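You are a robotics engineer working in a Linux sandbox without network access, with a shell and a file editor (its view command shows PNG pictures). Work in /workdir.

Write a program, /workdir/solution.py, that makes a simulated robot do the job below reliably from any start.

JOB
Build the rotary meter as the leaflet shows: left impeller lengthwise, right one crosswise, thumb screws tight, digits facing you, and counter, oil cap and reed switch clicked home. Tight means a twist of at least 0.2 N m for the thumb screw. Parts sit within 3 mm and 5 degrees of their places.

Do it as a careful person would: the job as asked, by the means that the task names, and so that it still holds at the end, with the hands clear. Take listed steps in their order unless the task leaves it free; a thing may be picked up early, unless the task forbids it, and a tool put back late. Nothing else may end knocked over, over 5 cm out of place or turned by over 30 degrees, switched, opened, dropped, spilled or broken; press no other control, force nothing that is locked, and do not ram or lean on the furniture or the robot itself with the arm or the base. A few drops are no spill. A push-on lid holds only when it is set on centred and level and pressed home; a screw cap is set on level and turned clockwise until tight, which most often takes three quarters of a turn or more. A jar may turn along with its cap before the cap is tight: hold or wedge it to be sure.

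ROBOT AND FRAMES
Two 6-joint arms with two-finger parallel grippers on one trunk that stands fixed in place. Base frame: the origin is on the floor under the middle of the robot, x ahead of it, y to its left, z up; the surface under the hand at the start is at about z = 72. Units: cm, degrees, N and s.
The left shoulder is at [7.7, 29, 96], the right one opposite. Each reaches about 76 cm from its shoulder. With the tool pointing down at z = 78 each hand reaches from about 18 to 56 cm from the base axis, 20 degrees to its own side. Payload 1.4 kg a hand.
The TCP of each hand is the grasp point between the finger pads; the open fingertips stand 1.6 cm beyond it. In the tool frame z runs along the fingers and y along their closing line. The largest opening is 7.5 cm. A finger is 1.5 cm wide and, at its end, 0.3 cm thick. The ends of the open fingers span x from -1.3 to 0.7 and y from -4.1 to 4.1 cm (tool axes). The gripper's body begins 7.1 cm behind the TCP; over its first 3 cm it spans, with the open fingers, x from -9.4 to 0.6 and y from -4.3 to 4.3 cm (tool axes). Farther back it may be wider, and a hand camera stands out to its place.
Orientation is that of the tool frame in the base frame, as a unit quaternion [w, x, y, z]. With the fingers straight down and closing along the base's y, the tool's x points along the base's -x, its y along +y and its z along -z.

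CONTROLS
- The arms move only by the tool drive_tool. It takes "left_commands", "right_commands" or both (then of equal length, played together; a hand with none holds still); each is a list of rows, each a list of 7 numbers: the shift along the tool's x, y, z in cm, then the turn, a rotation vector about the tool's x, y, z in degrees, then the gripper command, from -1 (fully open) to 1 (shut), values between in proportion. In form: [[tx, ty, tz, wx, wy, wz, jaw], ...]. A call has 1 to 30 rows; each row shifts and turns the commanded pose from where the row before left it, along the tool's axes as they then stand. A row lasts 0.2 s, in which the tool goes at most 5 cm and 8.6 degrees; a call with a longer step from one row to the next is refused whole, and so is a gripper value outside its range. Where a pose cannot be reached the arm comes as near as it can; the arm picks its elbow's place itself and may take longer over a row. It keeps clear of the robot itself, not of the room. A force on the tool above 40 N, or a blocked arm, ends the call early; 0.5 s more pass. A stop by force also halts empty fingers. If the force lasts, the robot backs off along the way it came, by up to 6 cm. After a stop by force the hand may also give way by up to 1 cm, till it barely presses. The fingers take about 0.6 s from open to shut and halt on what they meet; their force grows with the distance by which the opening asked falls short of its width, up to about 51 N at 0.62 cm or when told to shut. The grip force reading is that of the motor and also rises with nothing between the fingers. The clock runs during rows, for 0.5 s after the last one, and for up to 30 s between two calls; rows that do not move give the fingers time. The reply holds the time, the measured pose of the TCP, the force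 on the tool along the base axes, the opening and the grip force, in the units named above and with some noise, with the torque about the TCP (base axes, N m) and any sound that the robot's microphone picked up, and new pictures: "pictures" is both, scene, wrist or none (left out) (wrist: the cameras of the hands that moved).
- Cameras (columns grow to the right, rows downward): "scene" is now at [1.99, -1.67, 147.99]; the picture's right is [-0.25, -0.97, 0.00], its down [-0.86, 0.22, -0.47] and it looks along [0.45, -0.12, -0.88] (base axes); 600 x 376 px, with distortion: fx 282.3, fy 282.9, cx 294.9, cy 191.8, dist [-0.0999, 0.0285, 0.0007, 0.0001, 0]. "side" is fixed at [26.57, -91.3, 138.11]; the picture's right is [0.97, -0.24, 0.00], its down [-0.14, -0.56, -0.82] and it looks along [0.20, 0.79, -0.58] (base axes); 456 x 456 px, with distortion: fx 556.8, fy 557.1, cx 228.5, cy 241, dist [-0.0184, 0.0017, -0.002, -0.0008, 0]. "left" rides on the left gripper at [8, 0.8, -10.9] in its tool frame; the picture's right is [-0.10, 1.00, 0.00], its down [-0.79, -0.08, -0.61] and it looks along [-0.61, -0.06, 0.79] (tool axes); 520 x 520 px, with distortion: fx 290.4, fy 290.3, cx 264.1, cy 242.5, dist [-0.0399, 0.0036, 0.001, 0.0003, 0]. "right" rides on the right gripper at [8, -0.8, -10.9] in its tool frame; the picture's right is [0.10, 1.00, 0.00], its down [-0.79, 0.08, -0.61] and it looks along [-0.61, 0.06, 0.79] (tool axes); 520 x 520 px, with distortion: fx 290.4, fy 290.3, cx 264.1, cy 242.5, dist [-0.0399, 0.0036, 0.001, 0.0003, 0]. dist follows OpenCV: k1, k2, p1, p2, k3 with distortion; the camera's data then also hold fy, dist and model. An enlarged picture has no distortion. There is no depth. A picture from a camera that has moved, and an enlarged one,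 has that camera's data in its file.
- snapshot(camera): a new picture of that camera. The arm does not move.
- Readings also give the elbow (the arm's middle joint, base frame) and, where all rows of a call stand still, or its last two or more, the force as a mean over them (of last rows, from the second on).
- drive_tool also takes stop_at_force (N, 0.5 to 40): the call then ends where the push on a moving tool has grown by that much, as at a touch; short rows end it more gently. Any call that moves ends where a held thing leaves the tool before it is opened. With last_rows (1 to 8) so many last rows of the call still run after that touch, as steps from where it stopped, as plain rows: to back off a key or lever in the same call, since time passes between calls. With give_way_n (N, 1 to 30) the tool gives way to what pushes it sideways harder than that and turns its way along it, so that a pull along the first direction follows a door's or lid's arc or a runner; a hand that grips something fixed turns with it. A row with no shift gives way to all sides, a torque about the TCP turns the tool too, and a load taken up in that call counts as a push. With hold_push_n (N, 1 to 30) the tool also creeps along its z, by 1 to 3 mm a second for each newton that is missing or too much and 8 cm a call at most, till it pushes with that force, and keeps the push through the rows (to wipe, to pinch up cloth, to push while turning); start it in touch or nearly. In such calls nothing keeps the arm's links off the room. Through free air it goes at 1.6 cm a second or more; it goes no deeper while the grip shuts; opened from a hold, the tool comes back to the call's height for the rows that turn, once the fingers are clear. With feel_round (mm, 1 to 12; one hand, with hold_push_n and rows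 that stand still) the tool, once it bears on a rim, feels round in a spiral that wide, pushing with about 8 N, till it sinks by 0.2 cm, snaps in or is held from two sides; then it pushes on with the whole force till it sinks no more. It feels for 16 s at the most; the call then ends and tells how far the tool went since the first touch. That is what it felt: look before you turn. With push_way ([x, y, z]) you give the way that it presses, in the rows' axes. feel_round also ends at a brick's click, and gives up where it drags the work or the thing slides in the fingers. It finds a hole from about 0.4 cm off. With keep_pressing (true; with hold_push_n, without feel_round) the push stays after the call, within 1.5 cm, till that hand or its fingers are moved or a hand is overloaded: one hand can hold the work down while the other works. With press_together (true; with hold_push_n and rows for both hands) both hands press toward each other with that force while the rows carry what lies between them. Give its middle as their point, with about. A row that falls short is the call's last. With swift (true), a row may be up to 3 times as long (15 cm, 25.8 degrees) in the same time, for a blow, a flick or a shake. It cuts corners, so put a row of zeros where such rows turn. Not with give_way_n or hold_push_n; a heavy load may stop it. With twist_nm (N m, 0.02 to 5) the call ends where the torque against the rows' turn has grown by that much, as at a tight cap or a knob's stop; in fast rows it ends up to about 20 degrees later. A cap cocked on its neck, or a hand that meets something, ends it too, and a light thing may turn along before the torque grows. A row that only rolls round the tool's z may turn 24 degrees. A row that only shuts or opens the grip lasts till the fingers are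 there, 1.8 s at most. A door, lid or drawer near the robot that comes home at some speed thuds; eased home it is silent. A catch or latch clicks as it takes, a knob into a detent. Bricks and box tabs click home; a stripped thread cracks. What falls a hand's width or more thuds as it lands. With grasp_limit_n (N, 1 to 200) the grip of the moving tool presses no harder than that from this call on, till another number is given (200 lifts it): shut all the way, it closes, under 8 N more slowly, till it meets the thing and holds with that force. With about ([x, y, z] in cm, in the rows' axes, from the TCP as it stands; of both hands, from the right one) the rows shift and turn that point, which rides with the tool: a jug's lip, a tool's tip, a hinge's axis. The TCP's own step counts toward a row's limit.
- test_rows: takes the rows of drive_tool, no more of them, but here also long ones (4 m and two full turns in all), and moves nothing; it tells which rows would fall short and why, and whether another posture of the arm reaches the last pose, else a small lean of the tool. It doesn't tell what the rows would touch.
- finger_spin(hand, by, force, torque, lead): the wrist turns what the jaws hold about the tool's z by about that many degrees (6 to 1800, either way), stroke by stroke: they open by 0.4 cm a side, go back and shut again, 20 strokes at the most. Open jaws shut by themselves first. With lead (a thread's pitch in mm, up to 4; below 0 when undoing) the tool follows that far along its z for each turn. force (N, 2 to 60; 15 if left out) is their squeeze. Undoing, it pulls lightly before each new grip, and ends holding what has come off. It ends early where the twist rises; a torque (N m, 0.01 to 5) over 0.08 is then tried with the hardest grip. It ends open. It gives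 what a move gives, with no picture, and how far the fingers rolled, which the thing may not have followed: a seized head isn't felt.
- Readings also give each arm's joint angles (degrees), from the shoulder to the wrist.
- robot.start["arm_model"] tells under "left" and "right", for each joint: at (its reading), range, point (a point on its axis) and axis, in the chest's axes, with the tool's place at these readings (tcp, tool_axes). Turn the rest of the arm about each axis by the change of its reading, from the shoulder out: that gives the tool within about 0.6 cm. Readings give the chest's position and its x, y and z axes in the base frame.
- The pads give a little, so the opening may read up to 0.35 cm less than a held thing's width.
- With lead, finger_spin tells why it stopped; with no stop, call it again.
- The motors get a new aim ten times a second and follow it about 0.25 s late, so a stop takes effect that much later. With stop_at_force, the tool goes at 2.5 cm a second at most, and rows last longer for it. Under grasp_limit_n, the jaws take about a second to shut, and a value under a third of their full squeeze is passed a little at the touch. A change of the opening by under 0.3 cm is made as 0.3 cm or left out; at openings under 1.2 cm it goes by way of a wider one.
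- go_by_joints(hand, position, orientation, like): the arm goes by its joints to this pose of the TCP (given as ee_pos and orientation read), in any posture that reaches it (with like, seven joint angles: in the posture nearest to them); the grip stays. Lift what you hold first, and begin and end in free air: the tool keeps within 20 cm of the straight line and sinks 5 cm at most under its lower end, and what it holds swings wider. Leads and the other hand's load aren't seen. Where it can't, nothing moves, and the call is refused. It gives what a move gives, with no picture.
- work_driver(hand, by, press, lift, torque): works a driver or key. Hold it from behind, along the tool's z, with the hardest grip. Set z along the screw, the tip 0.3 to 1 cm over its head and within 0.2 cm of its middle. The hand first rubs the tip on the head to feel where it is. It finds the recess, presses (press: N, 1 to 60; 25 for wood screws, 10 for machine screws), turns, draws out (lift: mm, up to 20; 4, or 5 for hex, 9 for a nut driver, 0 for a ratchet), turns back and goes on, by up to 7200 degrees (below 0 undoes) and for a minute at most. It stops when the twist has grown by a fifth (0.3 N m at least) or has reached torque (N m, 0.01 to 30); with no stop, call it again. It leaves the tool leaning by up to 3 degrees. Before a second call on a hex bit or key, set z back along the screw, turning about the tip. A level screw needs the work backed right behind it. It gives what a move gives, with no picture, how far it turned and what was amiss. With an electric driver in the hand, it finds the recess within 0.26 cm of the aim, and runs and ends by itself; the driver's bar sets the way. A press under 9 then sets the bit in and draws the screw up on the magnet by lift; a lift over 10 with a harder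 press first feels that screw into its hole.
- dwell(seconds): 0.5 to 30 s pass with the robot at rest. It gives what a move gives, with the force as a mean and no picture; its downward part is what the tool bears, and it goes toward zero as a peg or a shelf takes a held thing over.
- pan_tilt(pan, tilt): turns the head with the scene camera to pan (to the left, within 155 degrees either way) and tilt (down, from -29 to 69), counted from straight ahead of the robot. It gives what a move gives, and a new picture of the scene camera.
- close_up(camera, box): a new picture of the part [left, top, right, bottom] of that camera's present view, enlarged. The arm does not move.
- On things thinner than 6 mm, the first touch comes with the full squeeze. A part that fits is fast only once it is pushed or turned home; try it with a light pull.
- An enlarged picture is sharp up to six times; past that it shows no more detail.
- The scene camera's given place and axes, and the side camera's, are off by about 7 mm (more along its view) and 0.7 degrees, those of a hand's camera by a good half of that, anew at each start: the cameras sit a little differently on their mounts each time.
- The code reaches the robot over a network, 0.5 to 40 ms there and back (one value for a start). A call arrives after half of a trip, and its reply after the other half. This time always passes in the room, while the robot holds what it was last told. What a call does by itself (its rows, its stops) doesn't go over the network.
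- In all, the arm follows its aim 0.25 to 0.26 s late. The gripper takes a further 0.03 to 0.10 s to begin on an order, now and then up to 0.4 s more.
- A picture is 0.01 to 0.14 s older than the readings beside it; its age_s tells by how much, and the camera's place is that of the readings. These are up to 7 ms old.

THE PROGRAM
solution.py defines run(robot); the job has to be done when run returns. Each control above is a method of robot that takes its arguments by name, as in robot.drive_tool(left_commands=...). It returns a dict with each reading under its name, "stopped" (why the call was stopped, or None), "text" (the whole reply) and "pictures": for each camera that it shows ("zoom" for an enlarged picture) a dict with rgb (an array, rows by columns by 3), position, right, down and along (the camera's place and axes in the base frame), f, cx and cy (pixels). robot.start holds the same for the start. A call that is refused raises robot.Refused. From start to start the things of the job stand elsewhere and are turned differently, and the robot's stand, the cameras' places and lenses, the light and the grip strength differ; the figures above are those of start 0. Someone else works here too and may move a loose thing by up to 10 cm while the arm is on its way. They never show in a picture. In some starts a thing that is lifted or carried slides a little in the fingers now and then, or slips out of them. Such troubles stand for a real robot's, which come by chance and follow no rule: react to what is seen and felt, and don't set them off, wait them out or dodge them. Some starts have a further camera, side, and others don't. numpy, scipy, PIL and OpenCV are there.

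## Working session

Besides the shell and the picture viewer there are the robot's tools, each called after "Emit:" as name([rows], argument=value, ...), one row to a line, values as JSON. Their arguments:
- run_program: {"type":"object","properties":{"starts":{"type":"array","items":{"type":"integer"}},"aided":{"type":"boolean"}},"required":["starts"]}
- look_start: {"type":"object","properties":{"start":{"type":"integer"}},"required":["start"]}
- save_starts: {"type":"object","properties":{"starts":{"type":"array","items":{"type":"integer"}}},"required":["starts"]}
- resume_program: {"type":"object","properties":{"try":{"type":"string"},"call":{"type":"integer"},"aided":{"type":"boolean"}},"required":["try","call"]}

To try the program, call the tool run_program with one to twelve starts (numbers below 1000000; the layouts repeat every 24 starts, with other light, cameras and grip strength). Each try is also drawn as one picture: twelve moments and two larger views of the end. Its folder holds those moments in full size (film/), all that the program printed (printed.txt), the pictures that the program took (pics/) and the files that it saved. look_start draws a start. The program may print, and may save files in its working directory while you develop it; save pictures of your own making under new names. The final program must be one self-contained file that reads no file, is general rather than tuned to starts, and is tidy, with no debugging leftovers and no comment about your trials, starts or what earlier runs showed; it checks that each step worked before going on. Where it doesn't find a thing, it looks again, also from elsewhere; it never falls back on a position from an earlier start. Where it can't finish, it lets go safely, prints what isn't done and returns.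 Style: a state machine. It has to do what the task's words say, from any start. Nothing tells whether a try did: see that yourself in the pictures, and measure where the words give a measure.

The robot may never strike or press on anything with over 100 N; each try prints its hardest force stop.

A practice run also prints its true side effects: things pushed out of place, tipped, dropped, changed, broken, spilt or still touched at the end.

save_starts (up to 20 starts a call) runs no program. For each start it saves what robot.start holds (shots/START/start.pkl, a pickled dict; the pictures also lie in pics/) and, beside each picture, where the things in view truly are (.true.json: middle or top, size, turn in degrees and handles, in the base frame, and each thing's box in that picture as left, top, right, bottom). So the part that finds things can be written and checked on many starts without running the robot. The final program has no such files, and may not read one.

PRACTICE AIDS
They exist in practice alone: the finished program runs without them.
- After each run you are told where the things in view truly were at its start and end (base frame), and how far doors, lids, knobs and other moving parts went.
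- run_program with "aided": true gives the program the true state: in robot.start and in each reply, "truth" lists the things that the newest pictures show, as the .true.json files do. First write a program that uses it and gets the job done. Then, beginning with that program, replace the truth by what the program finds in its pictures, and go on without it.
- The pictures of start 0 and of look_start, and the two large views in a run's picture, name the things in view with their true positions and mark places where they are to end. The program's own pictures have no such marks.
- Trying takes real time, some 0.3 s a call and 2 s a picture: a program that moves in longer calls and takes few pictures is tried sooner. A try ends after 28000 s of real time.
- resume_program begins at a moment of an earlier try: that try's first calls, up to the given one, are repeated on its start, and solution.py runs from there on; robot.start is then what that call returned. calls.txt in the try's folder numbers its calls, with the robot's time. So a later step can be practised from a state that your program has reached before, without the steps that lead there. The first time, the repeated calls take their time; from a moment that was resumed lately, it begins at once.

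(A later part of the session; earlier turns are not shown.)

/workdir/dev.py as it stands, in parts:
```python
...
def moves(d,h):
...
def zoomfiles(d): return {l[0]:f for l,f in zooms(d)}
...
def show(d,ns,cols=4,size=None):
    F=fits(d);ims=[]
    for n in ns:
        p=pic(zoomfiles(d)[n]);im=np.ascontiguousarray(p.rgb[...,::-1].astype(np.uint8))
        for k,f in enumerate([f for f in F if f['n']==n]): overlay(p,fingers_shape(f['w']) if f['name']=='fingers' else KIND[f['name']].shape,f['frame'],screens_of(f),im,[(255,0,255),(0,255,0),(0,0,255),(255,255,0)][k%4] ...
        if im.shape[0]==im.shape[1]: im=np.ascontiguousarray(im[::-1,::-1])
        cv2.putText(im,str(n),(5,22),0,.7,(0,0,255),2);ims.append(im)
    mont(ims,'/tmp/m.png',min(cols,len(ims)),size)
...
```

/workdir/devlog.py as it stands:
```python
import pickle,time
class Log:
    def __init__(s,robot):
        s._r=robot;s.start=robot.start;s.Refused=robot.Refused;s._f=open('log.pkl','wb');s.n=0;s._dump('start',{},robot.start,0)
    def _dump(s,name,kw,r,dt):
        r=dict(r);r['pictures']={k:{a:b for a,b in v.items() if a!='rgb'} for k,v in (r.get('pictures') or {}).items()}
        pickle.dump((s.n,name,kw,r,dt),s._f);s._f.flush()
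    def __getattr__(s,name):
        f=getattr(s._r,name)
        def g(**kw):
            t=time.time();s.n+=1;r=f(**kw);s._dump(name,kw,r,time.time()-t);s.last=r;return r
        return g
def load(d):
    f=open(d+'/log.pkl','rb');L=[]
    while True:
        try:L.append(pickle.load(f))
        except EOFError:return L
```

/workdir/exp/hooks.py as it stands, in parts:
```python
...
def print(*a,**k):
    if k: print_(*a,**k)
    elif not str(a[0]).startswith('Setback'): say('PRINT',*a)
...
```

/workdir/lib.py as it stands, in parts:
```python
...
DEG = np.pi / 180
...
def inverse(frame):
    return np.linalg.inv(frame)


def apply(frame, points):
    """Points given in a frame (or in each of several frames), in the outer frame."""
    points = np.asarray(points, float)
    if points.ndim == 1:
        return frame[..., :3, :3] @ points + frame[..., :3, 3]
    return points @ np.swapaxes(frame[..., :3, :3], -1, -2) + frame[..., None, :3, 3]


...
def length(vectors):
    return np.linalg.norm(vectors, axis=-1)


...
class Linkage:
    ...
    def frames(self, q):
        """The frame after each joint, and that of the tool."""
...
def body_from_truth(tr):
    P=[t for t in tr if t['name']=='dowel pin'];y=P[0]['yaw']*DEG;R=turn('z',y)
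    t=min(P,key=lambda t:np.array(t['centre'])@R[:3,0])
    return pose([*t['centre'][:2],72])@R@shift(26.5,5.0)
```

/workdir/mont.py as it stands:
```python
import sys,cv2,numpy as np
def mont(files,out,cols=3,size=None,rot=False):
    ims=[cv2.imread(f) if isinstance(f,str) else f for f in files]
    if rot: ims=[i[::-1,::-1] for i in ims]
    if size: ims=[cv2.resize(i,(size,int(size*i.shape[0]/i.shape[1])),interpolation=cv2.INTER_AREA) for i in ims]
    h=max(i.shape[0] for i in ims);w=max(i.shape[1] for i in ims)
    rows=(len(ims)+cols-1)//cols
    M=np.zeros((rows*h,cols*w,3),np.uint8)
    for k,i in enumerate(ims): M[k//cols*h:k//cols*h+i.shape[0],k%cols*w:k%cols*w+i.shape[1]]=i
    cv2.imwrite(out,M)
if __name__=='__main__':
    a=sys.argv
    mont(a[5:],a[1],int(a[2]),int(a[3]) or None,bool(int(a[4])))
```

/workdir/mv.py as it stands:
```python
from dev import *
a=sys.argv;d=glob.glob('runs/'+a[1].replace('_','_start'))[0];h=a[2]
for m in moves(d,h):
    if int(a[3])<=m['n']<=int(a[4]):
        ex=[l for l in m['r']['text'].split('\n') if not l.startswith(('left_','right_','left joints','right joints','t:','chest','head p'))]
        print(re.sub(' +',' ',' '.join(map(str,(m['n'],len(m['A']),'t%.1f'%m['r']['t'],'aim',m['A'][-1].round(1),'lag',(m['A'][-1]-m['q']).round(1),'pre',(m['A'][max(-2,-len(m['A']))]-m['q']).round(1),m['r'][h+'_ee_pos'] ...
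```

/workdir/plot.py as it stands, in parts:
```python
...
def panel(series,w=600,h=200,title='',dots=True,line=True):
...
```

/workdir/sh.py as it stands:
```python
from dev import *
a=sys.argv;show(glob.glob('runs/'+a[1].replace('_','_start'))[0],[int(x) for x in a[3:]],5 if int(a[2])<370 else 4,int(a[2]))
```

```bash
cd /workdir && sed -n 1,135p runs/017_start7/out.txt | grep -v "body m0.[6-9]\|fingers m" | sed 's/ belief/ B/' | cut -c1-160
```

```text
FIND_METER #0 t0
SURVEY #7 t8
FOUND gear cover 10.0 TRUE [25.7 -1.6 2.4] foot 0.0 yaw 3 tilt 0 B [25.81 -1.57 2.35] yaw 2 tilt 1
FOUND head plate 7.1 TRUE [13.2 6.9 0.8] foot 0.0 yaw 178 tilt 0 B [13.21 6.89 0.73] yaw 177 tilt 0
FOUND counter 10.1 TRUE [25.4 -13. 1.8] foot 0.0 yaw -48 tilt 0 B [25.43 -13. 1.81] yaw -48 tilt 0
FOUND impeller 7.1 TRUE [-25.5 9. 5.6] foot 0.8 yaw 25 tilt 0 B [-25.49 9. 5.44] yaw 25 tilt 1
FOUND impeller 8.1 TRUE [-10.9 7.7 4.7] foot 0.0 yaw 135 tilt 0 B [-10.92 7.69 4.67] yaw 135 tilt 0
FOUND timing gear 6.2 TRUE [-21.2 -13.8 0.7] foot 0.0 yaw -128 tilt 0 B [-21.26 -13.78 0.7 ] yaw 8 tilt 0
FOUND timing gear 6.0 TRUE [15.7 -10.4 0.7] foot 0.0 yaw 168 tilt 0 B [15.72 -10.36 0.7 ] yaw 0 tilt 0
FOUND ball bearing 8.9 TRUE [2.4 -11.2 0.6] foot 0.0 yaw -102 tilt 0 B [2.4 -11.25 0.57] yaw 1 tilt 0
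FOUND ball bearing 8.3 TRUE [5.5 -19. 0.6] foot 0.0 yaw -15 tilt 0 B [5.51 -18.98 0.57] yaw -0 tilt 1
FOUND oil cap 5.9 TRUE [10.9 -16.3 0.9] foot 0.0 yaw 159 tilt 0 B [10.99 -16.29 0.85] yaw -1 tilt 1
FOUND reed switch 6.0 TRUE [-5. -13.9 2. ] foot 0.0 yaw -179 tilt 0 B [-5. -13.87 1.95] yaw 0 tilt 0
FOUND thumb screw 5.4 TRUE [-25.3 1.6 4.6] foot 0.3 yaw 0 tilt 3 B [-25.36 1.72 4.52] yaw -2 tilt 4
FOUND thumb screw 6.0 TRUE [-16.3 1.6 4.6] foot 0.3 yaw 0 tilt 3 B [-16.34 1.76 4.52] yaw -3 tilt 4
FOUND dowel pin 3.5 TRUE [-26.5 -5. 2.2] foot 0.4 yaw 0 tilt 0 B [-26.49 -4.95 2.2 ] yaw 0 tilt 2
FOUND dowel pin 3.3 TRUE [-21. -5. 2.2] foot 0.4 yaw 0 tilt 0 B [-20.96 -4.98 2.2 ] yaw -0 tilt 2
FOUND magnet coupling 3.3 TRUE [1.1 -6.2 0.7] foot 0.0 yaw 92 tilt 4 B [1.1 -6.12 0.6 ] yaw -1 tilt 1
MISSING [] leaflet True
	cpu 20
CALIBRATE #16 t8
CHOOSE #30 t60
PLAN impeller -> left impeller left c0.5 w0.78 pinch [0. 0. 7.] rel25 [-16. 47. 79. 28. 1. -2.] [-44. 59. 57. 39. 2. -4.]
APPROACH #30 t60
	#33 l impeller m0.72 n315 s2.3 [-0.07 0.32 -0.42 1.48 0.6 0.61] 
GRASP #33 t71
	#35 l impeller m0.75 n316 s2.6 [-0.11 -0.18 -0.08 -0.12 0.33 -0.06] 
	trim 2.894907351058703 x1 [0.13 -0.2 ] [0.09 -0.14 -0.03 0.53 2.15 0.25] h3.64
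	#37 l impeller m0.75 n315 s1.7 [0.05 0.07 -0.02 0.12 0.02 -0.02] 
	trim 2.894907351058703 x0 [0.12 -0.08] [0.12 -0.08 -0.04 0.62 2.14 0.24] h3.65
	#39 l impeller m0.77 n317 s1.6 [-0.05 -0.07 -0.09 0.11 0.21 0.04] 
	trim 0 x3 [-0.11 -0.02] [0.07 0.06 -0.02 0.41 0.96 0.15] h0.71
	#43 l impeller m0.77 n317 s2.3 [-0.05 -0.15 -0.07 0.05 0.15 0.01] 
	trim 0 x0 [0.02 -0.08] [0.02 -0.08 -0.02 0.34 1.03 0.11] h0.76
LIFT #47 t88
	#49 l impeller m0.72 n258 s0.4 [0. -0.05 0.01 -0.26 0.22 0.05] 
	in hand [0.05 -0.01 0.18 0.03 1.45 -0.17] w 0.7 TRUE [-25.6 8.8 8. ] foot 3.2 yaw 25 tilt 1 B [-25.57 8.94 7.8 ] yaw 26 tilt 1
CARRY #49 t90
	#51 l impeller m0.75 n257 s0.8 [0.01 0.01 0.02 -0.07 -0.27 -0.37] 
INSERT #52 t95
	#54 l impeller m0.71 n256 s0.6 [-0.01 0.02 0.01 0.06 -0.05 -0.02] 
	trim 4.2 x4 [0.15 -0.06] [0.04 -0.03 -0.02 1.18 0.68 0.06] h5.01
	#60 l impeller m0.71 n256 s0.3 [-0. 0. 0. -0.02 -0.04 -0.04] 
	trim 4.2 x0 [0.03 -0.04] [0.03 -0.04 -0.02 1.2 0.72 0.15] h4.98
	press 3 2 #63 t110 [-0.54 0.44 -1.14] F [-3.6, 2.6, 0.3]
	#65 l impeller m0.68 n180 s0.7 [-0.03 0.03 0.02 -0.04 0. -0.08] 
	trim 0.8 x1 [-0.16 -0.05] [0.01 0.01 0. 0.4 0.29 -0. ] h1.81
	#68 l impeller m0.66 n179 s0.7 [-0.03 0.02 0.02 -0.03 0. -0.1 ] 
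	trim 0.8 x0 [0. 0.01] [0. 0.01 0. 0.46 0.27 0.03] h1.79
	press 3.0 2 #72 t123 [0.09 -0.05 -0.13] F [-1.7, 0.7, 3.5]
	= left impeller [0.13 -0.18 0.13 -0.75 -0.31 0.09] TRUE [-1.6 0. 5.7] foot 0.9 yaw -1 tilt 1 B [-1.48 0.1 5.71] yaw 0 tilt 1
PRESS #72 t123
	press 3.0 0.0 #73 t125 [0.01 -0.03 0.01] F [3.8, -4.1, 5.4]
	= left impeller [0.05 -0.13 0.08 -0.58 -0.28 0.07] TRUE [-1.6 0. 5.7] foot 0.9 yaw -1 tilt 1 B [-1.51 0.03 5.66] yaw 0 tilt 1
RELEASE #74 t126
CHECK #76 t130
	#78 l impeller m0.78 n110 s0.9 [0.04 -0.04 0.05 -0.23 -0.12 -0.77] 
	= left impeller [0.02 -0.02 0.08 -0.22 -0.11 -0.76] TRUE [-1.6 0. 5.7] foot 0.9 yaw -1 tilt 0 B [-1.6 0.01 5.66] yaw -1 tilt 0
CHOOSE #78 t130
PLAN impeller -> right impeller right c0.6 w0.78 pinch [0. 0. 7.] rel25 [33. 64. 50. 42. -3. 7.] [27. 37. 97. 28. -18. 44.]
APPROACH #78 t130
	#82 r impeller m0.73 n363 s0.6 [0.18 -0.07 -0. -0.08 -0.22 -0.43] 
GRASP #82 t144
	#84 r impeller m0.70 n362 s0.8 [0. 0.07 0.01 0.05 -0.06 0.03] 
	trim 2.873458092082797 x0 [-0.12 -0.07] [-0.12 -0.07 0.04 0.26 2.26 0.25] h4.22
	#86 r impeller m0.74 n353 s0.9 [-0.03 -0.08 -0.05 -0.05 0.07 0.03] 
	trim 0 x2 [0.17 0. ] [0.07 -0.04 -0.01 0.91 0.81 -0.16] h0.11
	#89 r impeller m0.75 n358 s1.4 [0.08 -0.06 0.06 0.07 -0.13 -0.02] 
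	trim 0 x3 [0.13 -0.1 ] [-0.03 -0.1 0.03 1.29 1.31 -0.02] h0.14
	#93 r impeller m0.76 n359 s2.1 [-0.11 0.11 -0. 0.02 -0.01 0.2 ] 
	trim 0 x0 [-0.11 0.01] [-0.11 0.01 0.03 1.34 1.34 0.13] h0.15
LIFT #97 t162
	#99 r impeller m0.78 n309 s1.0 [0.09 -0.17 0.01 -1.43 -0.7 -0.09] 
	in hand [0.18 0. 0.03 0.01 0.8 0.03] w 0.7 TRUE [-10.5 7.3 6.4] foot 1.6 yaw 135 tilt 2 B [-10.58 7.29 6.36] yaw 135 tilt 1
CARRY #99 t164
	TEXT #100 t167 ['stopped in row 10 (right hand): the held thing left the tool; the commanded pose is now the measured one']
SETBACK #100 t167 the right arm was stopped: stopped in row 10 (right hand): the held thing left the tool; the commanded pose is now the measured one
RECOVER #100 t167
SURVEY #101 t168
FOUND gear cover 10.1 TRUE [25.7 -1.6 2.4] foot 0.0 yaw 3 tilt 0 B [25.82 -1.57 2.37] yaw 2 tilt 1
FOUND head plate 4.2 TRUE [13.2 6.9 0.8] foot 0.0 yaw 178 tilt 0 B [-0.18 -0.81 6.55] yaw -0 tilt 1
FOUND counter 10.2 TRUE [25.4 -13. 1.8] foot 0.0 yaw -48 tilt 0 B [25.44 -13. 1.81] yaw -48 tilt 0
FOUND impeller 7.7 TRUE [-8.6 11.6 1.1] foot 0.0 yaw 30 tilt 90 B [-8.56 11.6 0.89] yaw -149 tilt 90
FOUND timing gear 6.3 TRUE [-21.2 -13.8 0.7] foot 0.0 yaw -128 tilt 0 B [-21.27 -13.78 0.7 ] yaw 8 tilt 0
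FOUND timing gear 6.2 TRUE [15.7 -10.4 0.7] foot 0.0 yaw 168 tilt 0 B [15.73 -10.37 0.7 ] yaw 0 tilt 0
FOUND ball bearing 8.4 TRUE [2.4 -11.2 0.6] foot 0.0 yaw -102 tilt 0 B [2.39 -11.25 0.56] yaw 0 tilt 1
FOUND ball bearing 8.3 TRUE [5.5 -19. 0.6] foot 0.0 yaw -15 tilt 0 B [5.52 -18.99 0.57] yaw -0 tilt 1
FOUND oil cap 5.8 TRUE [10.9 -16.3 0.9] foot 0.0 yaw 159 tilt 0 B [11. -16.29 0.85] yaw -0 tilt 1
FOUND reed switch 5.9 TRUE [-5. -13.9 2. ] foot 0.0 yaw -179 tilt 0 B [-5.01 -13.87 1.95] yaw 0 tilt 0
FOUND thumb screw 5.5 TRUE [-25.3 1.6 4.6] foot 0.3 yaw 0 tilt 3 B [-25.36 1.71 4.52] yaw -2 tilt 4
FOUND thumb screw 6.0 TRUE [-16.3 1.6 4.6] foot 0.3 yaw 0 tilt 3 B [-16.35 1.75 4.52] yaw -3 tilt 4
FOUND dowel pin 3.3 TRUE [-26.5 -5. 2.2] foot 0.4 yaw 0 tilt 0 B [-26.58 -5. 2.2 ] yaw -0 tilt 2
FOUND dowel pin 3.3 TRUE [-21. -5. 2.2] foot 0.4 yaw 0 tilt 0 B [-20.97 -4.98 2.2 ] yaw -0 tilt 2
FOUND magnet coupling 3.4 TRUE [1.1 -6.2 0.7] foot 0.0 yaw 92 tilt 4 B [1.09 -6.13 0.6 ] yaw -1 tilt 1
MISSING [] leaflet True
	cpu 25
CALIBRATE #111 t173
CHOOSE #111 t173
PLAN impeller -> mat left c12.1 w0.78 pinch [0. 0. 7.] rel100 [-24. 76. 45. 30. -7. -59.] [-19. 42. 113. 37. -29. 41.]
APPROACH #111 t173
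	#114 l impeller m0.75 n287 s1.0 [-0.11 0.02 -0.01 -2.69 -1.23 -0.88] 
GRASP #114 t211
	square x1 [0.01 0.56 -0.07]
	#117 l impeller m0.69 n292 s2.3 [-0.09 -0.22 0.04 0.11 0.18 0.07] 
	trim 1.6220834371296007 x3 [-0.11 -0.19] [-0.02 0.01 0.01 0.57 0.75 0.05] h2.97
	#121 l impeller m0.67 n292 s1.0 [-0.05 -0.07 0.04 0.01 0.06 0.02] 
	trim 1.6220834371296007 x0 [-0.06 -0.06] [-0.06 -0.06 0.01 0.58 0.82 0.05] h2.95
	#123 l impeller m0.30 n265 s1.1 [-0.05 -0.02 0.01 0.07 -0.04 -0.21] REJ
SETBACK #123 t222 the impeller is no longer where it was
RECOVER #123 t222
CALIBRATE #123 t222
CHOOSE #123 t222
PLAN impeller -> mat left c11.6 w0.78 pinch [0. 0. 7.] rel105 [-26. 82. 29. 43. 2. -59.] [-21. 33. 126. 21. -25. 36.]
APPROACH #123 t222
	#125 l impeller m0.75 n293 s0.8 [-0.06 0.13 0.08 0.26 -0.02 -3.15] WIDE(0.30) 
GRASP #125 t232
	square x1 [0.23 0.67 -0.03]
	#128 l impeller m0.67 n287 s2.0 [-0.19 0.03 -0.25 0.22 0.24 0.05] 
```

```bash
cd /workdir && cat > lag.py <<'E'
from dev import *
import matplotlib
E
python3 -c "import matplotlib" 2>&1 | tail -1; cat plot.py; cat > lag.py <<'E'
from dev import *
from plot import *
D=[]
for i,d in enumerate(sorted(glob.glob('runs/%s_*'%sys.argv[1]))):
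    for hi,h in enumerate(('left','right')):
        M=moves(d,h)
        for m in M:
            A=m['A']
            if m['r']['stopped'] or 'out of reach' in m['r']['text']:
                if 'out of reach' in m['r']['text']: break
                continue
            if len(A)<4 or abs(A[-2]-A[-3]).max()>1e-3 or abs(A[-1]-A[-2]).max()<.2: continue
            fr=m['k'].frames(m['q']*DEG);b=m['k'].base
            r=[length(f[:2,3]-b[:2]) for f in (fr[2],fr[3],fr[4],fr[6])]
            D.append([i*2+hi,m['n'],*m['q'],*(m['q']-m['q0']),*(A[-2]-m['q']),*(A[-2]-A[-1]),*r,m['r'][h+'_width']*(m['r'][h+'_grasp_force']>5)])
D=np.array(D);np.save('/tmp/lag.npy',D);print(D.shape)
E
./py lag.py 017
```

```text
ModuleNotFoundError: No module named 'matplotlib'
import numpy as np,cv2
COL=[(200,0,0),(0,0,220),(0,150,0),(150,0,150),(0,140,200),(90,90,90)]
def panel(series,w=600,h=200,title='',dots=True,line=True):
    im=np.full((h,w,3),255,np.uint8)
    S=[(np.arange(len(s)),np.asarray(s)) if not isinstance(s,tuple) else (np.asarray(s[0]),np.asarray(s[1])) for s in series]
    x0=min(s[0].min() for s in S);x1=max(s[0].max() for s in S);y0=min(s[1].min() for s in S);y1=max(s[1].max() for s in S)+1e-9
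    for k,(x,y) in enumerate(S):
        P=np.c_[45+(x-x0)/(x1-x0+1e-12)*(w-50),h-15-(y-y0)/(y1-y0)*(h-30)].astype(np.int32)
        if line:cv2.polylines(im,[P],False,COL[k%6],1)
        if dots:
            for p in P:cv2.circle(im,tuple(int(a) for a in p),1,COL[k%6],-1)
    for t,p in(('%.2f'%y1,(0,18)),('%.2f'%y0,(0,h-14)),(title,(w//2-30,11)),('%.2f'%x0,(45,h-2)),('%.2f'%x1,(w-50,h-2))):cv2.putText(im,t,p,0,0.38,(0,0,0),1,cv2.LINE_AA)
    cv2.rectangle(im,(0,0),(w-1,h-1),(180,180,180))
    return im
(959, 31)
```

```bash
cd /workdir && cat > q.py <<'E'
from dev import *
from plot import *
D=np.load('/tmp/lag.npy');q=D[:,2:8];dq=D[:,8:14];lag=D[:,14:20];ask=D[:,20:26];r=D[:,26:30];w=D[:,30]
ims=[]
for j in range(6):
    ok=(abs(ask[:,j])>.2)&(dq[:,j]*np.sign(ask[:,j])>.1)&(abs(lag[:,j])<4.5)
    big=abs(dq[:,j])>2
    x=r[:,2] if j<2 else (r[:,2]-r[:,0] if j==2 else r[:,3]-r[:,1] if j==3 else q[:,j])
    ims.append(panel([(x[ok&big],lag[ok&big,j]),(x[ok&~big],lag[ok&~big,j])],560,300,'j%d'%(j+1),line=False))
    for s in(-1,1):
        o=ok&(np.sign(ask[:,j])==s)&(w<5);X=np.c_[np.ones(o.sum()),x[o]-x[o].mean()];c=np.linalg.lstsq(X,lag[o,j],rcond=None)[0];e=lag[o,j]-X@c
        print(j+1,s,o.sum(),'x0 %.1f'%x[o].mean(),c[0].round(2),c[1].round(3),'sd %.2f'%e.std(),np.array([e[D[o,0]==k].mean() for k in range(8)]))
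ok=(abs(ask[:,1])>.2)&(abs(dq[:,1])<12)&(w<5);ims.append(panel([(dq[ok&(r[:,2]<49),1],lag[ok&(r[:,2]<49),1]),(dq[ok&(r[:,2]>49),1],lag[ok&(r[:,2]>49),1])],560,300,'j2 vs step',line=False))
for j in(2,3):
    ok=(abs(ask[:,j])>.2)&(abs(dq[:,j])<4)&(w<5);ims.append(panel([(dq[ok,j],lag[ok,j])],560,300,'j%d vs step'%(j+1),line=False))
cv2.imwrite('/tmp/m.png',np.vstack([np.hstack(ims[i:i+3]) for i in(0,3,6)]))
E
./py q.py
```

```text
1 -1 63 x0 46.5 -0.54 0.002 sd 0.17 [-0.07 -0.07  0.39  0.05  0.07 -0.14  0.04 -0.03]
1 1 45 x0 45.5 0.46 0.003 sd 0.16 [-0.03  0.07  0.14 -0.04  0.03  0.01 -0.07 -0.04]
2 -1 188 x0 45.6 -2.25 -0.035 sd 0.37 [ 0.25 -0.25 -0.21 -0.05 -0.06 -0.28 -0.01 -0.08]
2 1 274 x0 46.9 1.7 0.027 sd 0.38 [-0.05 -0.11 -0.02  0.05 -0.27 -0.11  0.43  0.07]
3 -1 42 x0 27.4 -1.17 0.01 sd 0.71 [ 0.02  0.66 -0.29  0.31 -0.1   0.12 -0.93 -0.46]
3 1 128 x0 26.8 0.35 -0.066 sd 0.56 [-0.29  0.28 -0.05  0.13  0.02  0.59 -0.1  -0.1 ]
4 -1 326 x0 6.3 -1.28 0.037 sd 0.49 [ 0.31  0.08 -0.27 -0.08 -0.07 -0.01 -0.11 -0.37]
4 1 255 x0 6.1 1.12 0.013 sd 0.37 [ 0.1  -0.26 -0.09  0.03 -0.41 -0.15  0.34  0.18]
5 -1 232 x0 2.6 -1.21 0.003 sd 0.28 [ 0.13  0.02 -0.03 -0.19 -0.09  0.16  0.13  0.15]
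5 1 224 x0 4.1 1.25 0.001 sd 0.25 [ 0.23  0.08  0.06 -0.09  0.11 -0.26 -0.16 -0.09]
6 -1 98 x0 -16.7 -0.93 0.001 sd 0.18 [ 0.14  0.    0.08  0.06 -0.07  0.12 -0.19 -0.07]
6 1 71 x0 16.5 0.83 0.001 sd 0.19 [-0.12  0.13  0.11  0.11  0.06 -0.05 -0.25 -0.1 ]
```

View /tmp/m.png

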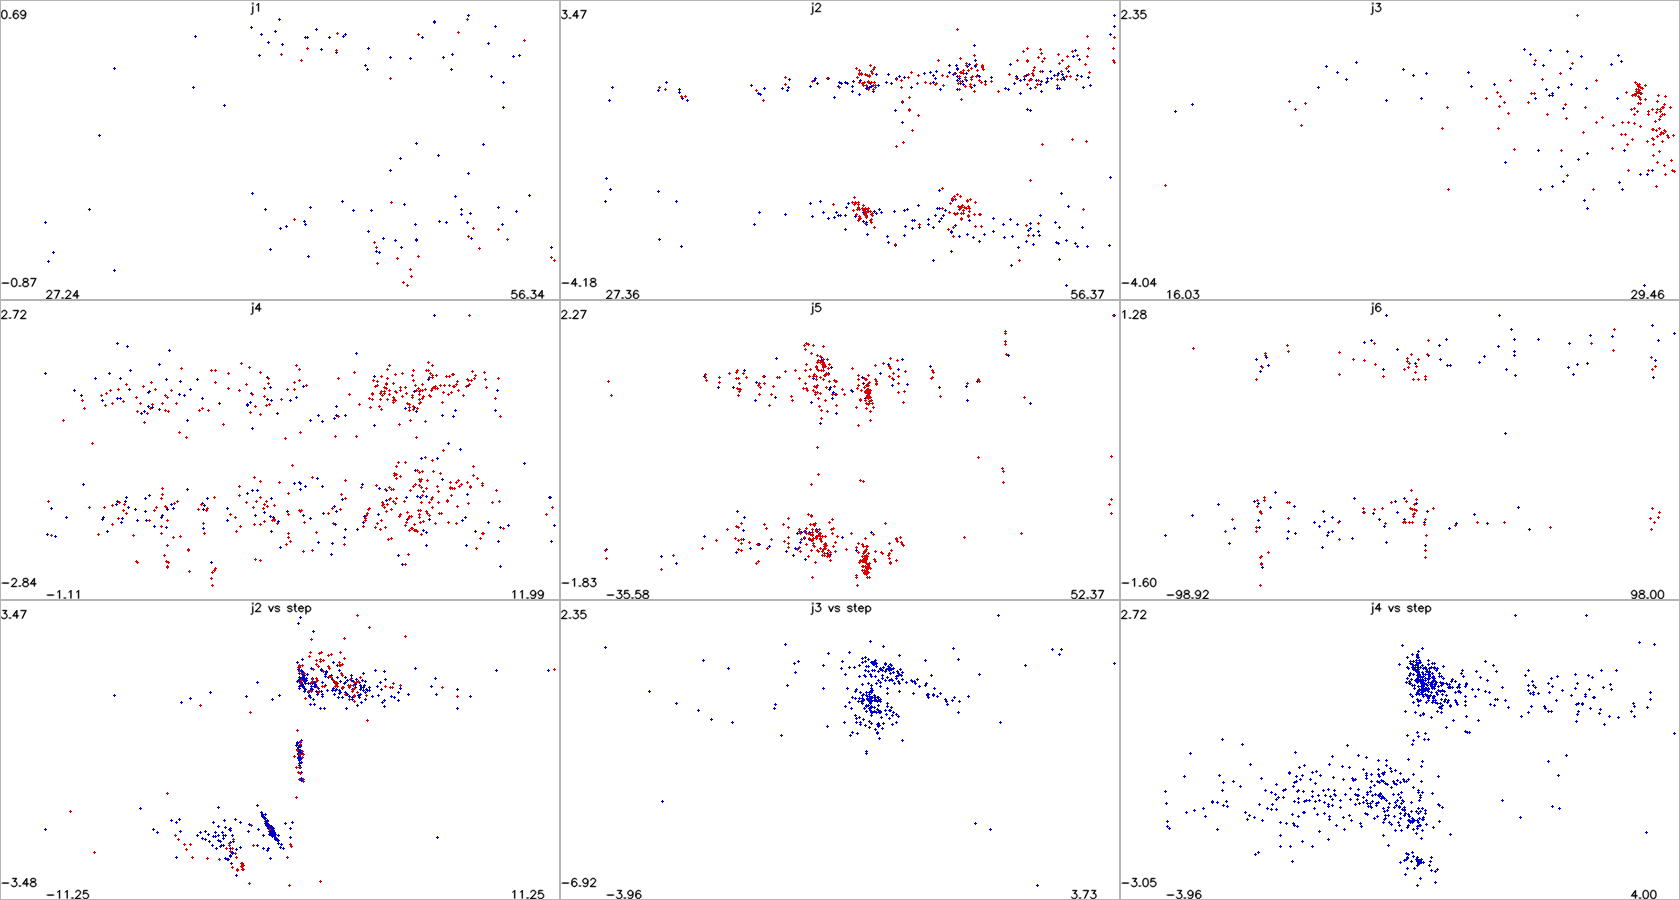

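```bash
cd /workdir && cat > q.py <<'E'
from dev import *
from plot import *
D=[]
for i,d in enumerate(sorted(glob.glob('runs/017_*'))):
    for hi,h in enumerate(('left','right')):
        for m in moves(d,h):
            if 'out of reach' in m['r']['text']: break
            A=m['A'];fr=m['k'].frames(m['q']*DEG);b=m['k'].base;r=[length(f[:2,3]-b[:2]) for f in (fr[2],fr[4])]
            if len(A)<4 or abs(A[-2]-A[-3]).max()>1e-3 or abs(A[-1]-A[-2]).max()<.2 or m['r']['stopped']: continue
            if m['r'][h+'_width']>5 and m['r'][h+'_grasp_force']>5: continue
            dq=m['q']-m['q0']
            D.append([i*2+hi,m['n'],r[1]-r[0],dq[2],A[-4:,2].max()-m['q'][2],A[-4:,2].min()-m['q'][2],np.ptp(np.r_[A[:-1,2],m['a0'][2]]),dq[1],A[-1,2]-m['q0'][2],len(A)])
D=np.array(D);x=D[:,2];dq=D[:,3];un=D[:,6]<.02
f=dq>.15;b=dq<-.15
ims=[panel([(x[f&~un],D[f&~un,4]),(x[b&~un],D[b&~un,5].clip(-3,1)),(x[f&un],D[f&un,4])],600,330,'lag fwd,back,unasked fwd',line=False),
 panel([(x[un&(abs(D[:,7])<.3)],dq[un&(abs(D[:,7])<.3)].clip(-1,2)),(x[un&(D[:,7]>.3)],dq[un&(D[:,7]>.3)].clip(-1,2)),(x[un&(D[:,7]<-.3)],dq[un&(D[:,7]<-.3)].clip(-1,2))],600,330,'unasked dq: j2 still,down,up',line=False),
 panel([(D[un,0]+np.random.rand(un.sum())*.6,dq[un].clip(-1,2))],600,330,'by arm',line=False)]
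cv2.imwrite('/tmp/m.png',np.hstack(ims))
E
./py q.py; ./py mv.py 017_7 right 81 98 | cut -c1-150
```

```text
81 1 t144.0 aim [32.3 57.3 49.5 45.2 -1.9 4.9] lag [-0.4 0.5 -0.8 -0.2 0.1 -0.2] pre [-0.4 0.5 -0.8 -0.2 0.1 -0.2] [53.61, 0.35, 85.66] F [-0.3, -0.5,
83 7 t146.2 aim [32.7 58.9 50.2 42.8 -3.7 4.9] lag [-0.1 0.2 -0.2 0.3 0.1 -0.1] pre [-0.5 2.4 -1. -0.8 -1. -1. ] [54.43, 0.37, 84.06] F [0.2, 0.7, -0.
85 9 t148.6 aim [32.8 62.5 50.2 40.8 -3.6 5. ] lag [-0. -0.7 -0.4 -0.4 -0.2 0.2] pre [-0.1 1.6 -0.4 -1.4 1. -0.8] [53.88, 0.12, 79.9] F [-0.9, -0.3, -
87 4 t150.0 aim [32.8 62.9 50.2 40.8 -3.9 5. ] lag [ 0.1 -0.4 -0. -0.6 -0. 0.1] pre [ 0.1 -0.8 -0.1 -1.8 -1.1 0.9] [54.0, -0.03, 79.92] F [-0.1, -0.7,
88 4 t151.3 aim [32.7 62.9 50.3 40.8 -3.5 5. ] lag [-0. -0.3 -0.3 -0.1 -0.2 0.1] pre [ 0.1 -0.2 -0.3 -1.6 1. 0.9] [53.99, 0.18, 79.96] F [-0.3, -0.1, 
90 4 t152.7 aim [32.7 62.9 50.3 40.8 -3.9 5. ] lag [-0.1 -0.4 -0.1 0.2 -0.1 -0. ] pre [-0.1 -0.4 -0.1 -1.3 -1.2 0.9] [54.22, 0.21, 80.01] F [0.0, -0.7
91 4 t154.0 aim [32.8 62.9 50.3 40.8 -4. 5. ] lag [-0.1 -0.3 -0.3 0.3 -0. 0.1] pre [-0.1 -0.3 -0.3 1.4 -1.3 1. ] [54.21, 0.22, 80.03] F [-0.9, -0.7, -
92 4 t155.4 aim [32.8 62.9 50.3 40.8 -4.2 4.9] lag [-0. -0.4 -0.2 0.1 -0.2 0. ] pre [-0.1 -0.3 -0.2 1.4 -1.5 0.1] [54.18, 0.17, 80.02] F [-0.4, -0.9, 
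94 5 t157.0 aim [32.9 63.1 50.2 40.6 -4.1 4.9] lag [ 0. -0.1 -0.4 0.1 -0.2 0. ] pre [ 0. 2.1 -0.4 0.3 -0.3 0. ] [54.17, 0.18, 80.0] F [0.2, -0.6, 0.2]
95 5 t158.5 aim [32.9 63.1 50.3 40.5 -4. 4.9] lag [ 0. -0.3 -0. -0.3 -0.1 -0. ] pre [ 0. 2. -0. -0.2 -0.2 -0. ] [54.16, 0.2, 79.98] F [0.7, -0.2, 0.4]
96 5 t160.0 aim [32.9 63.1 50.3 40.5 -4. 4.9] lag [ 0. -0.3 -0.1 -0.3 -0.1 -0. ] pre [ 0. 2. -0.1 -0.3 -0.1 -0. ] [54.16, 0.19, 79.98] F [4.3, 2.9, 0.
97 5 t161.5 aim [32.9 62.9 50.3 40.5 -4. 4.9] lag [ 0. -0.2 -0.4 0. -0.2 -0. ] pre [ 0. -0.2 -0.4 0. -0.2 -0. ] [54.16, 0.23, 80.0] F [-0.1, -0.7, 0.1
98 9 t163.9 aim [32.9 59.6 50. 42.1 -4. 4.9] lag [-0.1 -1.3 -0.8 -0.8 -0.1 -0. ] pre [-0.1 -3.5 -0.5 0.6 -0.2 -0. ] [53.71, 0.02, 81.77] F [6.9, 4.9, 
```

View /tmp/m.png

```text
The path /tmp/m.png does not exist. Please provide a valid path.
```

```bash
cd /workdir && sed -n '136,$p' runs/017_start7/out.txt | grep -v "body m0.[6-9]\|fingers m\|^FOUND [^h]\|^RECOVER\|^CALIB\|^CHOOSE\|x0 \| m0.[6-9].* s[012]\.[^W]*$\|^APPR\|^GRASP\|^CARRY\|^LIFT\|^PRESS\|^RELE" | sed 's/ belief/ B/' | cut -c1-150 | head -90; ./py sh.py 017_7 400 121 123 130 210
```

```text
	#130 l impeller m0.40 n285 s3.9 [0.14 -0.13 0.28 -0.23 0.03 0.63] REJ
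SETBACK #130 t240 the impeller is no longer where it was
PLAN impeller -> mat left c12.2 w0.78 pinch [0. 0. 8.2] rel110 [-27. 81. 32. 39. 5. -56.] [-20. 32. 128. 15. -27. 35.]
	#132 l impeller m0.81 n195 s1.7 [0.22 -0.28 0.11 1.39 0.08 2.85] WIDE(0.65) 
	square x1 [0.69 0.11 0.05]
	trim 1.683088997913839 x1 [0.21 -0.18] [0.08 -0.03 -0.03 0.74 0.35 0.24] h0.92
	#139 l impeller m0.73 n264 s5.9 [-0.06 -0. 0.04 -0.2 0.2 1.24] 
	trim 0 x1 [0.33 -0.1 ] [-0.03 -0.06 -0. 0.5 0.62 0.14] h-0.02
	#141 l impeller m0.74 n283 s3.3 [0.01 -0.03 0.08 -0.2 -0.08 0.66] 
	in hand [0.02 0.01 0.11 -0.09 0.41 0.17] w 0.7 TRUE [-8.8 11. 2.6] foot 1.4 yaw 30 tilt 90 B [-8.71 10.86 2.43] yaw -151 tilt 90
INSERT #146 t269
	square x1 [0.9 0.21 -0.12]
	= mat [0.06 -0.09 -0.08 -1.07 -0.3 0.15] TRUE [-27.9 -17.5 1.3] foot 0.0 yaw -60 tilt 88 B [-27.92 -17.93 1.08] yaw 120 tilt 89
	= mat [0.11 0.01 -0.1 -1.03 -0.41 0.01] TRUE [-28. -17.5 1.3] foot 0.0 yaw -60 tilt 88 B [-28.01 -17.89 1.07] yaw 120 tilt 89
CHECK #151 t279
	= mat [0. 0.01 -0.05 0.01 -0.27 0.47] TRUE [-28. -17.5 1.1] foot 0.0 yaw -60 tilt 90 B [-28.03 -17.96 1.04] yaw 120 tilt 90
PLAN impeller -> right impeller right c3.6 w0.78 pinch [0. 0. 8.2] rel-50 [53. 57. 81. 24. 36. -62.] [3. 49. 98. 30. 50. 94.]
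	in hand [0.19 -0.02 -0.06 -1.11 -0.73 0.78] w 0.68 TRUE [-27.8 -17.6 3.1] foot 1.9 yaw -60 tilt 90 B [-27.8 -18.1 3.09] yaw 120 tilt 90
INSERT #171 t320
	square x1 [0.1 0.2 0.05]
	trim 0.8 x6 [0.28 -0.04] [0.27 -0.06 -0.15 0.16 -0.51 0. ] h1.55
	trim 0.8 x6 [0.21 0.02] [0.21 0.03 -0.12 0.34 -0.29 0.02] h1.47
	trim 0.8 x6 [0.21 0.02] [0.18 0.04 -0.1 0.68 -0.18 0.02] h1.38
	press 3 2 #203 t360 [-0.07 -0.33 -0.66] F [-1.7, 1.5, 2.4]
	= right impeller [-0.06 -0.07 0.17 -0.57 -0.44 -0.21] TRUE [1.5 0. 5.7] foot 0.9 yaw 90 tilt 1 B [1.63 -0.09 5.74] yaw -90 tilt 1
	press 3.0 0.0 #205 t364 [0.05 0. 0.04] F [1.1, 0.7, 4.7]
	= right impeller [-0.06 -0.12 0.16 -0.52 -0.38 -0.31] TRUE [1.5 0. 5.7] foot 0.9 yaw 90 tilt 1 B [1.68 -0.09 5.73] yaw -90 tilt 1
CHECK #208 t369
SETBACK #210 t369 the right impeller does not sit right
	= right impeller [-0.01 -0.01 0.3 0.28 -0.17 -0.18] TRUE [1.6 0. 5.7] foot 0.9 yaw 90 tilt 0 B [1.63 -0.02 5.88] yaw -90 tilt 1
PLAN impeller -> right impeller right c0.5 w0.78 pinch [0. 0. 8.2] rel15 [24. 40. 87. 38. -1. 4.] [24. 40. 86. 38. -1. 4.]
	trim 0 x1 [-0.08 0.07] [-0.03 0. 0.01 0.2 -0.11 0.15] h0.56
	in hand [-0.03 -0. 0.08 -0.04 0.15 -0.36] w 0.7 TRUE [1.6 -0.1 7.9] foot 3.1 yaw 90 tilt 1 B [1.7 -0.1 7.97] yaw -90 tilt 1
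INSERT #225 t392
	trim 4.2 x6 [-0.01 -0.16] [-0.03 0.05 0. -0.75 0.95 0.11] h5.03
	trim 0.8 x6 [0.19 0.14] [0.22 -0.02 -0.1 0.14 -0.94 0.18] h1.63
	trim 0.8 x6 [0.19 0. ] [0.18 0.09 -0.1 0.29 -0.87 0.04] h1.64
	trim 0.8 x6 [0.18 0.06] [0.14 0.09 -0.09 0.26 -0.85 0.03] h1.67
	= right impeller [0.03 -0.01 0.06 -0.39 0.84 0.03] TRUE [1.5 0.1 5.7] foot 0.9 yaw 90 tilt 1 B [1.58 0.1 5.63] yaw -90 tilt 1
	press 3.0 0.0 #264 t437 [0.08 0.06 0.04] F [4.5, 1.9, 7.0]
	= right impeller [0.02 0.01 0.02 -0.36 0.84 0.05] TRUE [1.5 0.1 5.7] foot 0.9 yaw 90 tilt 1 B [1.56 0.09 5.59] yaw -90 tilt 1
CHECK #267 t442
	= right impeller [-0.02 0.08 0.09 0.4 0.07 -0.14] TRUE [1.6 0. 5.7] foot 0.9 yaw 90 tilt 0 B [1.56 -0.02 5.67] yaw -90 tilt 1
PLAN dowel pin -> left dowel pin right c6.3 w0.80 pinch [0. 0. 2.7] rel20 [49. 65. 54. 41. 2. -11.] [28. 50. 72. 44. 16. -50.]
	square x1 [0.27 0.37 -0.12]
	#274 r pin m0.78 n89 s3.4 [-0.25 0.2 0.04 0.23 -0.04 0.27] 
	trim 1.386363104495328 x1 [-0.33 0.16] [0.05 0.02 -0.02 -0.02 0. -0.19] h2.28
	in hand [-0.08 0.01 0.1 0.02 -0.56 -0.82] w 0.68 TRUE [-21.1 -4.9 4.7] foot 2.9 yaw 0 tilt 1 B [-21.22 -5.11 4.74] yaw 1 tilt 1
INSERT #285 t465
	trim 1.2 x6 [-0.09 -0.05] [0.02 0.01 -0.01 0.22 0.57 0.38] h2.21
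	= left dowel pin [-0.07 0.05 0.17 -0.58 -0.3 -0.27] TRUE [-4.6 1.8 6.6] foot 4.8 yaw 19 tilt 1 B [-4.67 1.73 6.67] yaw 20 tilt 1
	press 8 0.0 #299 t482 [0.02 0.04 -0.07] F [2.4, 0.9, 12.0]
	= left dowel pin [-0.09 0.01 0.04 -0.47 -0.23 -0.32] TRUE [-4.6 1.8 6.5] foot 4.7 yaw 19 tilt 1 B [-4.62 1.71 6.54] yaw 20 tilt 1
CHECK #302 t486
	= left dowel pin [-0.01 -0. 0.02 1.04 -0.39 0.11] TRUE [-4.6 1.8 6.5] foot 4.7 yaw 19 tilt 0 B [-4.57 1.78 6.52] yaw 20 tilt 1
PLAN dowel pin -> right dowel pin right c72.3 w0.80 pinch [0. 0. 2.7] rel25 [53. 71. 45. 39. -4. 12.] [16. 49. 75. 58. 25. -95.]
	trim 1.4331253559942752 x1 [0.19 0.19] [-0.01 0.01 -0. -1.49 -0.41 0.27] h1.75
	trim 0 x1 [-0.19 -0.26] [-0.01 -0.06 0.02 -1.49 -0.35 -0.49] h0.78
	in hand [0.07 0.02 0. 0.57 0.38 0.96] w 0.65 TRUE [-26.7 -4.9 4.8] foot 3.0 yaw 1 tilt 2 B [-26.69 -5. 4.88] yaw -1 tilt 3
INSERT #322 t511
	trim 1.2 x1 [-0.07 0.1 ] [-0.03 0.02 0.01 -0.34 0.06 -0.04] h2.03
	= right dowel pin [-0.01 -0.02 0.14 0.04 0.34 0.23] TRUE [4.6 1.8 6.6] foot 4.8 yaw 72 tilt 1 B [4.62 1.8 6.64] yaw 70 tilt 0
	press 8 0.0 #331 t521 [0.05 -0.06 -0.06] F [-0.3, 0.1, 12.9]
	= right dowel pin [-0.08 -0.04 0.02 -0.03 0.41 0.23] TRUE [4.6 1.8 6.5] foot 4.7 yaw 72 tilt 1 B [4.64 1.73 6.52] yaw 70 tilt 0
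CHECK #334 t525
	= right dowel pin [-0.01 -0.02 0.04 0.19 0.17 0.46] TRUE [4.6 1.8 6.5] foot 4.7 yaw 72 tilt 0 B [4.63 1.8 6.54] yaw 70 tilt 0
PLAN head plate -> head plate right c1.6 w5.90 pinch [0. 0. 1.15] rel5 [30. 50. 73. 54. 4. -60.] [29. 51. 72. 54. 4. -61.]
	#338 r plate m0.37 n322 s4.5 [0.61 -0.52 -0.51 -0.59 -0.01 0.13] REJ
SETBACK #338 t529 the head plate is not where it was seen
SEARCH #338 t529
SETBACK #350 t568 the head plate is not to be seen
	cpu 27
SURVEY #350 t568
FOUND head plate 3.7 TRUE [13.2 6.9 0.8] foot 0.0 yaw 178 tilt 0 B [-0.18 -0.79 6.53] yaw -0 tilt 0
MISSING [] leaflet True
	cpu 19
PLAN head plate -> head plate right c1.6 w5.90 pinch [0. 0. 1.15] rel5 [30. 50. 74. 54. 4. -60.] [29. 51. 72. 54. 4. -61.]
	#363 r plate m0.36 n321 s2.7 [0.59 -0.63 -0.21 -0.4 -0.07 -0.09] REJ
SETBACK #363 t608 the head plate is not where it was seen
SEARCH #363 t608
FOUND head plate 8.8 TRUE [13.2 6.9 0.8] foot 0.0 yaw 178 tilt 0 B [13.17 6.96 0.73] yaw 178 tilt 1
	cpu 13
PLAN head plate -> head plate right c1.5 w5.90 pinch [0. 0. 1.] rel-0 [3. 60. 71. 49. 1. 95.] [31. 54. 68. 58. 0. -59.]
SETBACK #377 t644 the fingers do not get down to the head plate
PLAN head plate -> head plate right c1.5 w5.90 pinch [0. 0. 1.] rel-0 [3. 60. 70. 49. 1. 94.] [31. 54. 68. 58. 0. -59.]
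	#381 r plate m0.09 n352 s2.2 [0.17 -0.12 0.05 -0.05 -0.26 -0.11] REJ
SETBACK #381 t649 the head plate is no longer where it was
PLAN head plate -> head plate right c1.5 w5.90 pinch [0. 0. 1.] rel-0 [3. 60. 70. 49. 1. 94.] [31. 54. 68. 58. 0. -59.]
	#383 r plate m0.06 n361 s2.5 [0.1 -0.24 -0.02 -0.14 -0.15 -0.1 ] REJ
SETBACK #383 t651 the head plate is not where it was seen
```

View /tmp/m.png

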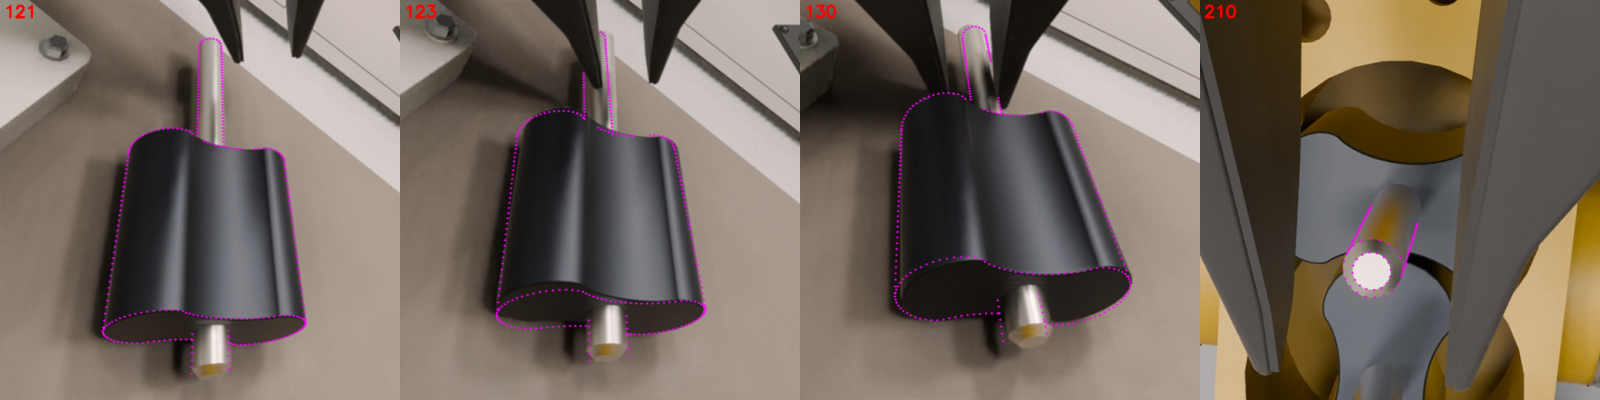

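```bash
cd /workdir && awk '/#37[0-9]/{f=1} f{print; n++} n>14{exit}' runs/017_start7/out.txt | cut -c1-150; ./py mv.py 017_7 right 369 380 | cut -c1-170; cat > q.py <<'E'
from dev import *
d='runs/017_start7';L=load(d);B=body_from_truth(L[0][3]['truth']);last=None
for l in L[360:385]:
    for t in l[3].get('truth',[]):
        if t['name']=='head plate' and t!=last: print(l[0],l[1],apply(inverse(B),t['centre']),t['yaw'],t['tilt']);last=t
Z=zoomfiles(d);print([n for n in Z if n<18 or 100<n<112])
show(d,[n for n in Z if 369<=n<=383][:4],4,400)
E
./py q.py
```

```text
	#372 r plate m0.85 n361 s0.9 [-0.1 0.01 0.02 0.36 0.31 0.23] 
GRASP #372 t636
	#374 r plate m0.87 n345 s0.7 [0.01 0.01 0.03 0.14 0.14 -0.03] 
	trim 0 x0 [-0.05 0. ] [-0.05 0. 0.02 0.51 0.66 0.08] h1.55
SETBACK #377 t644 the fingers do not get down to the head plate
RECOVER #377 t644
CALIBRATE #377 t644
CHOOSE #377 t644
PLAN head plate -> head plate right c1.5 w5.90 pinch [0. 0. 1.] rel-0 [3. 60. 70. 49. 1. 94.] [31. 54. 68. 58. 0. -59.]
APPROACH #377 t644
	#379 r plate m0.85 n361 s1.4 [0. -0.1 0.03 -0. -0. -0.19] 
GRASP #379 t646
	#381 r plate m0.09 n352 s2.2 [0.17 -0.12 0.05 -0.05 -0.26 -0.11] REJ
SETBACK #381 t649 the head plate is no longer where it was
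RECOVER #381 t649
370 30 t635.3 aim [ 1.4 57.1 71.6 51.5 2.8 93.2] lag [-0.3 1.9 0.2 -1.1 0.9 0.9] pre [-0.3 1.9 0.2 -1.1 0.9 0.9] [53.28, -23.59, 77.42] F [-0.6, 0.4, 2.2] 
371 1 t636.0 aim [ 1.9 55.1 70.7 52.6 1.8 92.3] lag [-0.1 -0.1 -0.7 0.2 0. -0.3] pre [-0.1 -0.1 -0.7 0.2 0. -0.3] [53.26, -23.41, 77.4] F [-0.5, 0.0, -1.1] 
373 9 t638.7 aim [ 2. 57.3 71.3 48.6 1.6 92.1] lag [ 0. -0.1 -0.2 0. -0.1 0. ] pre [-0.1 1.9 -0.7 -1. -1.3 -0.8] [54.1, -23.45, 75.64] F [3.8, -0.3, -0.7] 
375 7 t640.7 aim [ 2. 59. 71.3 48.4 1.6 92.1] lag [ 0.1 1. 0. -0.3 -0. 0. ] pre [ 0.1 3.1 -0.1 -0.2 -0.1 -0. ] [53.91, -23.55, 75.22] F [-0.7, -0.1, 3.4] 
376 6 t642.4 aim [ 1.9 59. 71.3 48.4 1.7 92.1] lag [ 0.1 1. -0.1 -0.2 -0. 0.1] pre [ 0.2 3.3 -0.2 -0.2 -0.1 0.1] [53.92, -23.62, 75.22] F [-2.7, -0.1, 2.8] 
377 6 t644.1 aim [ 1.8 59. 71.3 48.4 1.7 92.1] lag [-0. 1. -0.1 -0.2 -0. 0. ] pre [ 0.1 3.4 -0.1 -0.2 -0. 0. ] [53.92, -23.61, 75.22] F [3.0, -0.2, 3.8] 
378 8 t646.5 aim [ 1.8 55.3 70.3 53.2 2.3 91.9] lag [-0. 0.2 -0.9 0.9 0.1 -0.1] pre [-0. -1.8 -1.8 2.1 1.3 -1. ] [53.51, -23.46, 77.6] F [-1.4, 0.7, -0.3] 
380 8 t648.8 aim [ 1.8 57.4 71.1 48.7 1.8 92. ] lag [ 0. -0.5 -0.1 -0.3 0.2 -0.1] pre [-0. 2. -0.9 -1.3 -1.1 -1. ] [53.94, -23.6, 75.39] F [-0.2, -0.9, -0.6] 
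360 close_up [13.2  6.9  0.8] 88.0 0
375 drive_tool [13.2  6.9  0.8] 88.0 1
378 drive_tool [13.2  6.9  0.8] 88.0 0
380 drive_tool [16.  12.2  0.7] 79.0 0
[5, 7, 8, 9, 10, 11, 12, 13, 14, 15, 16, 103, 104, 105, 106, 107, 108, 109, 110, 111]
```

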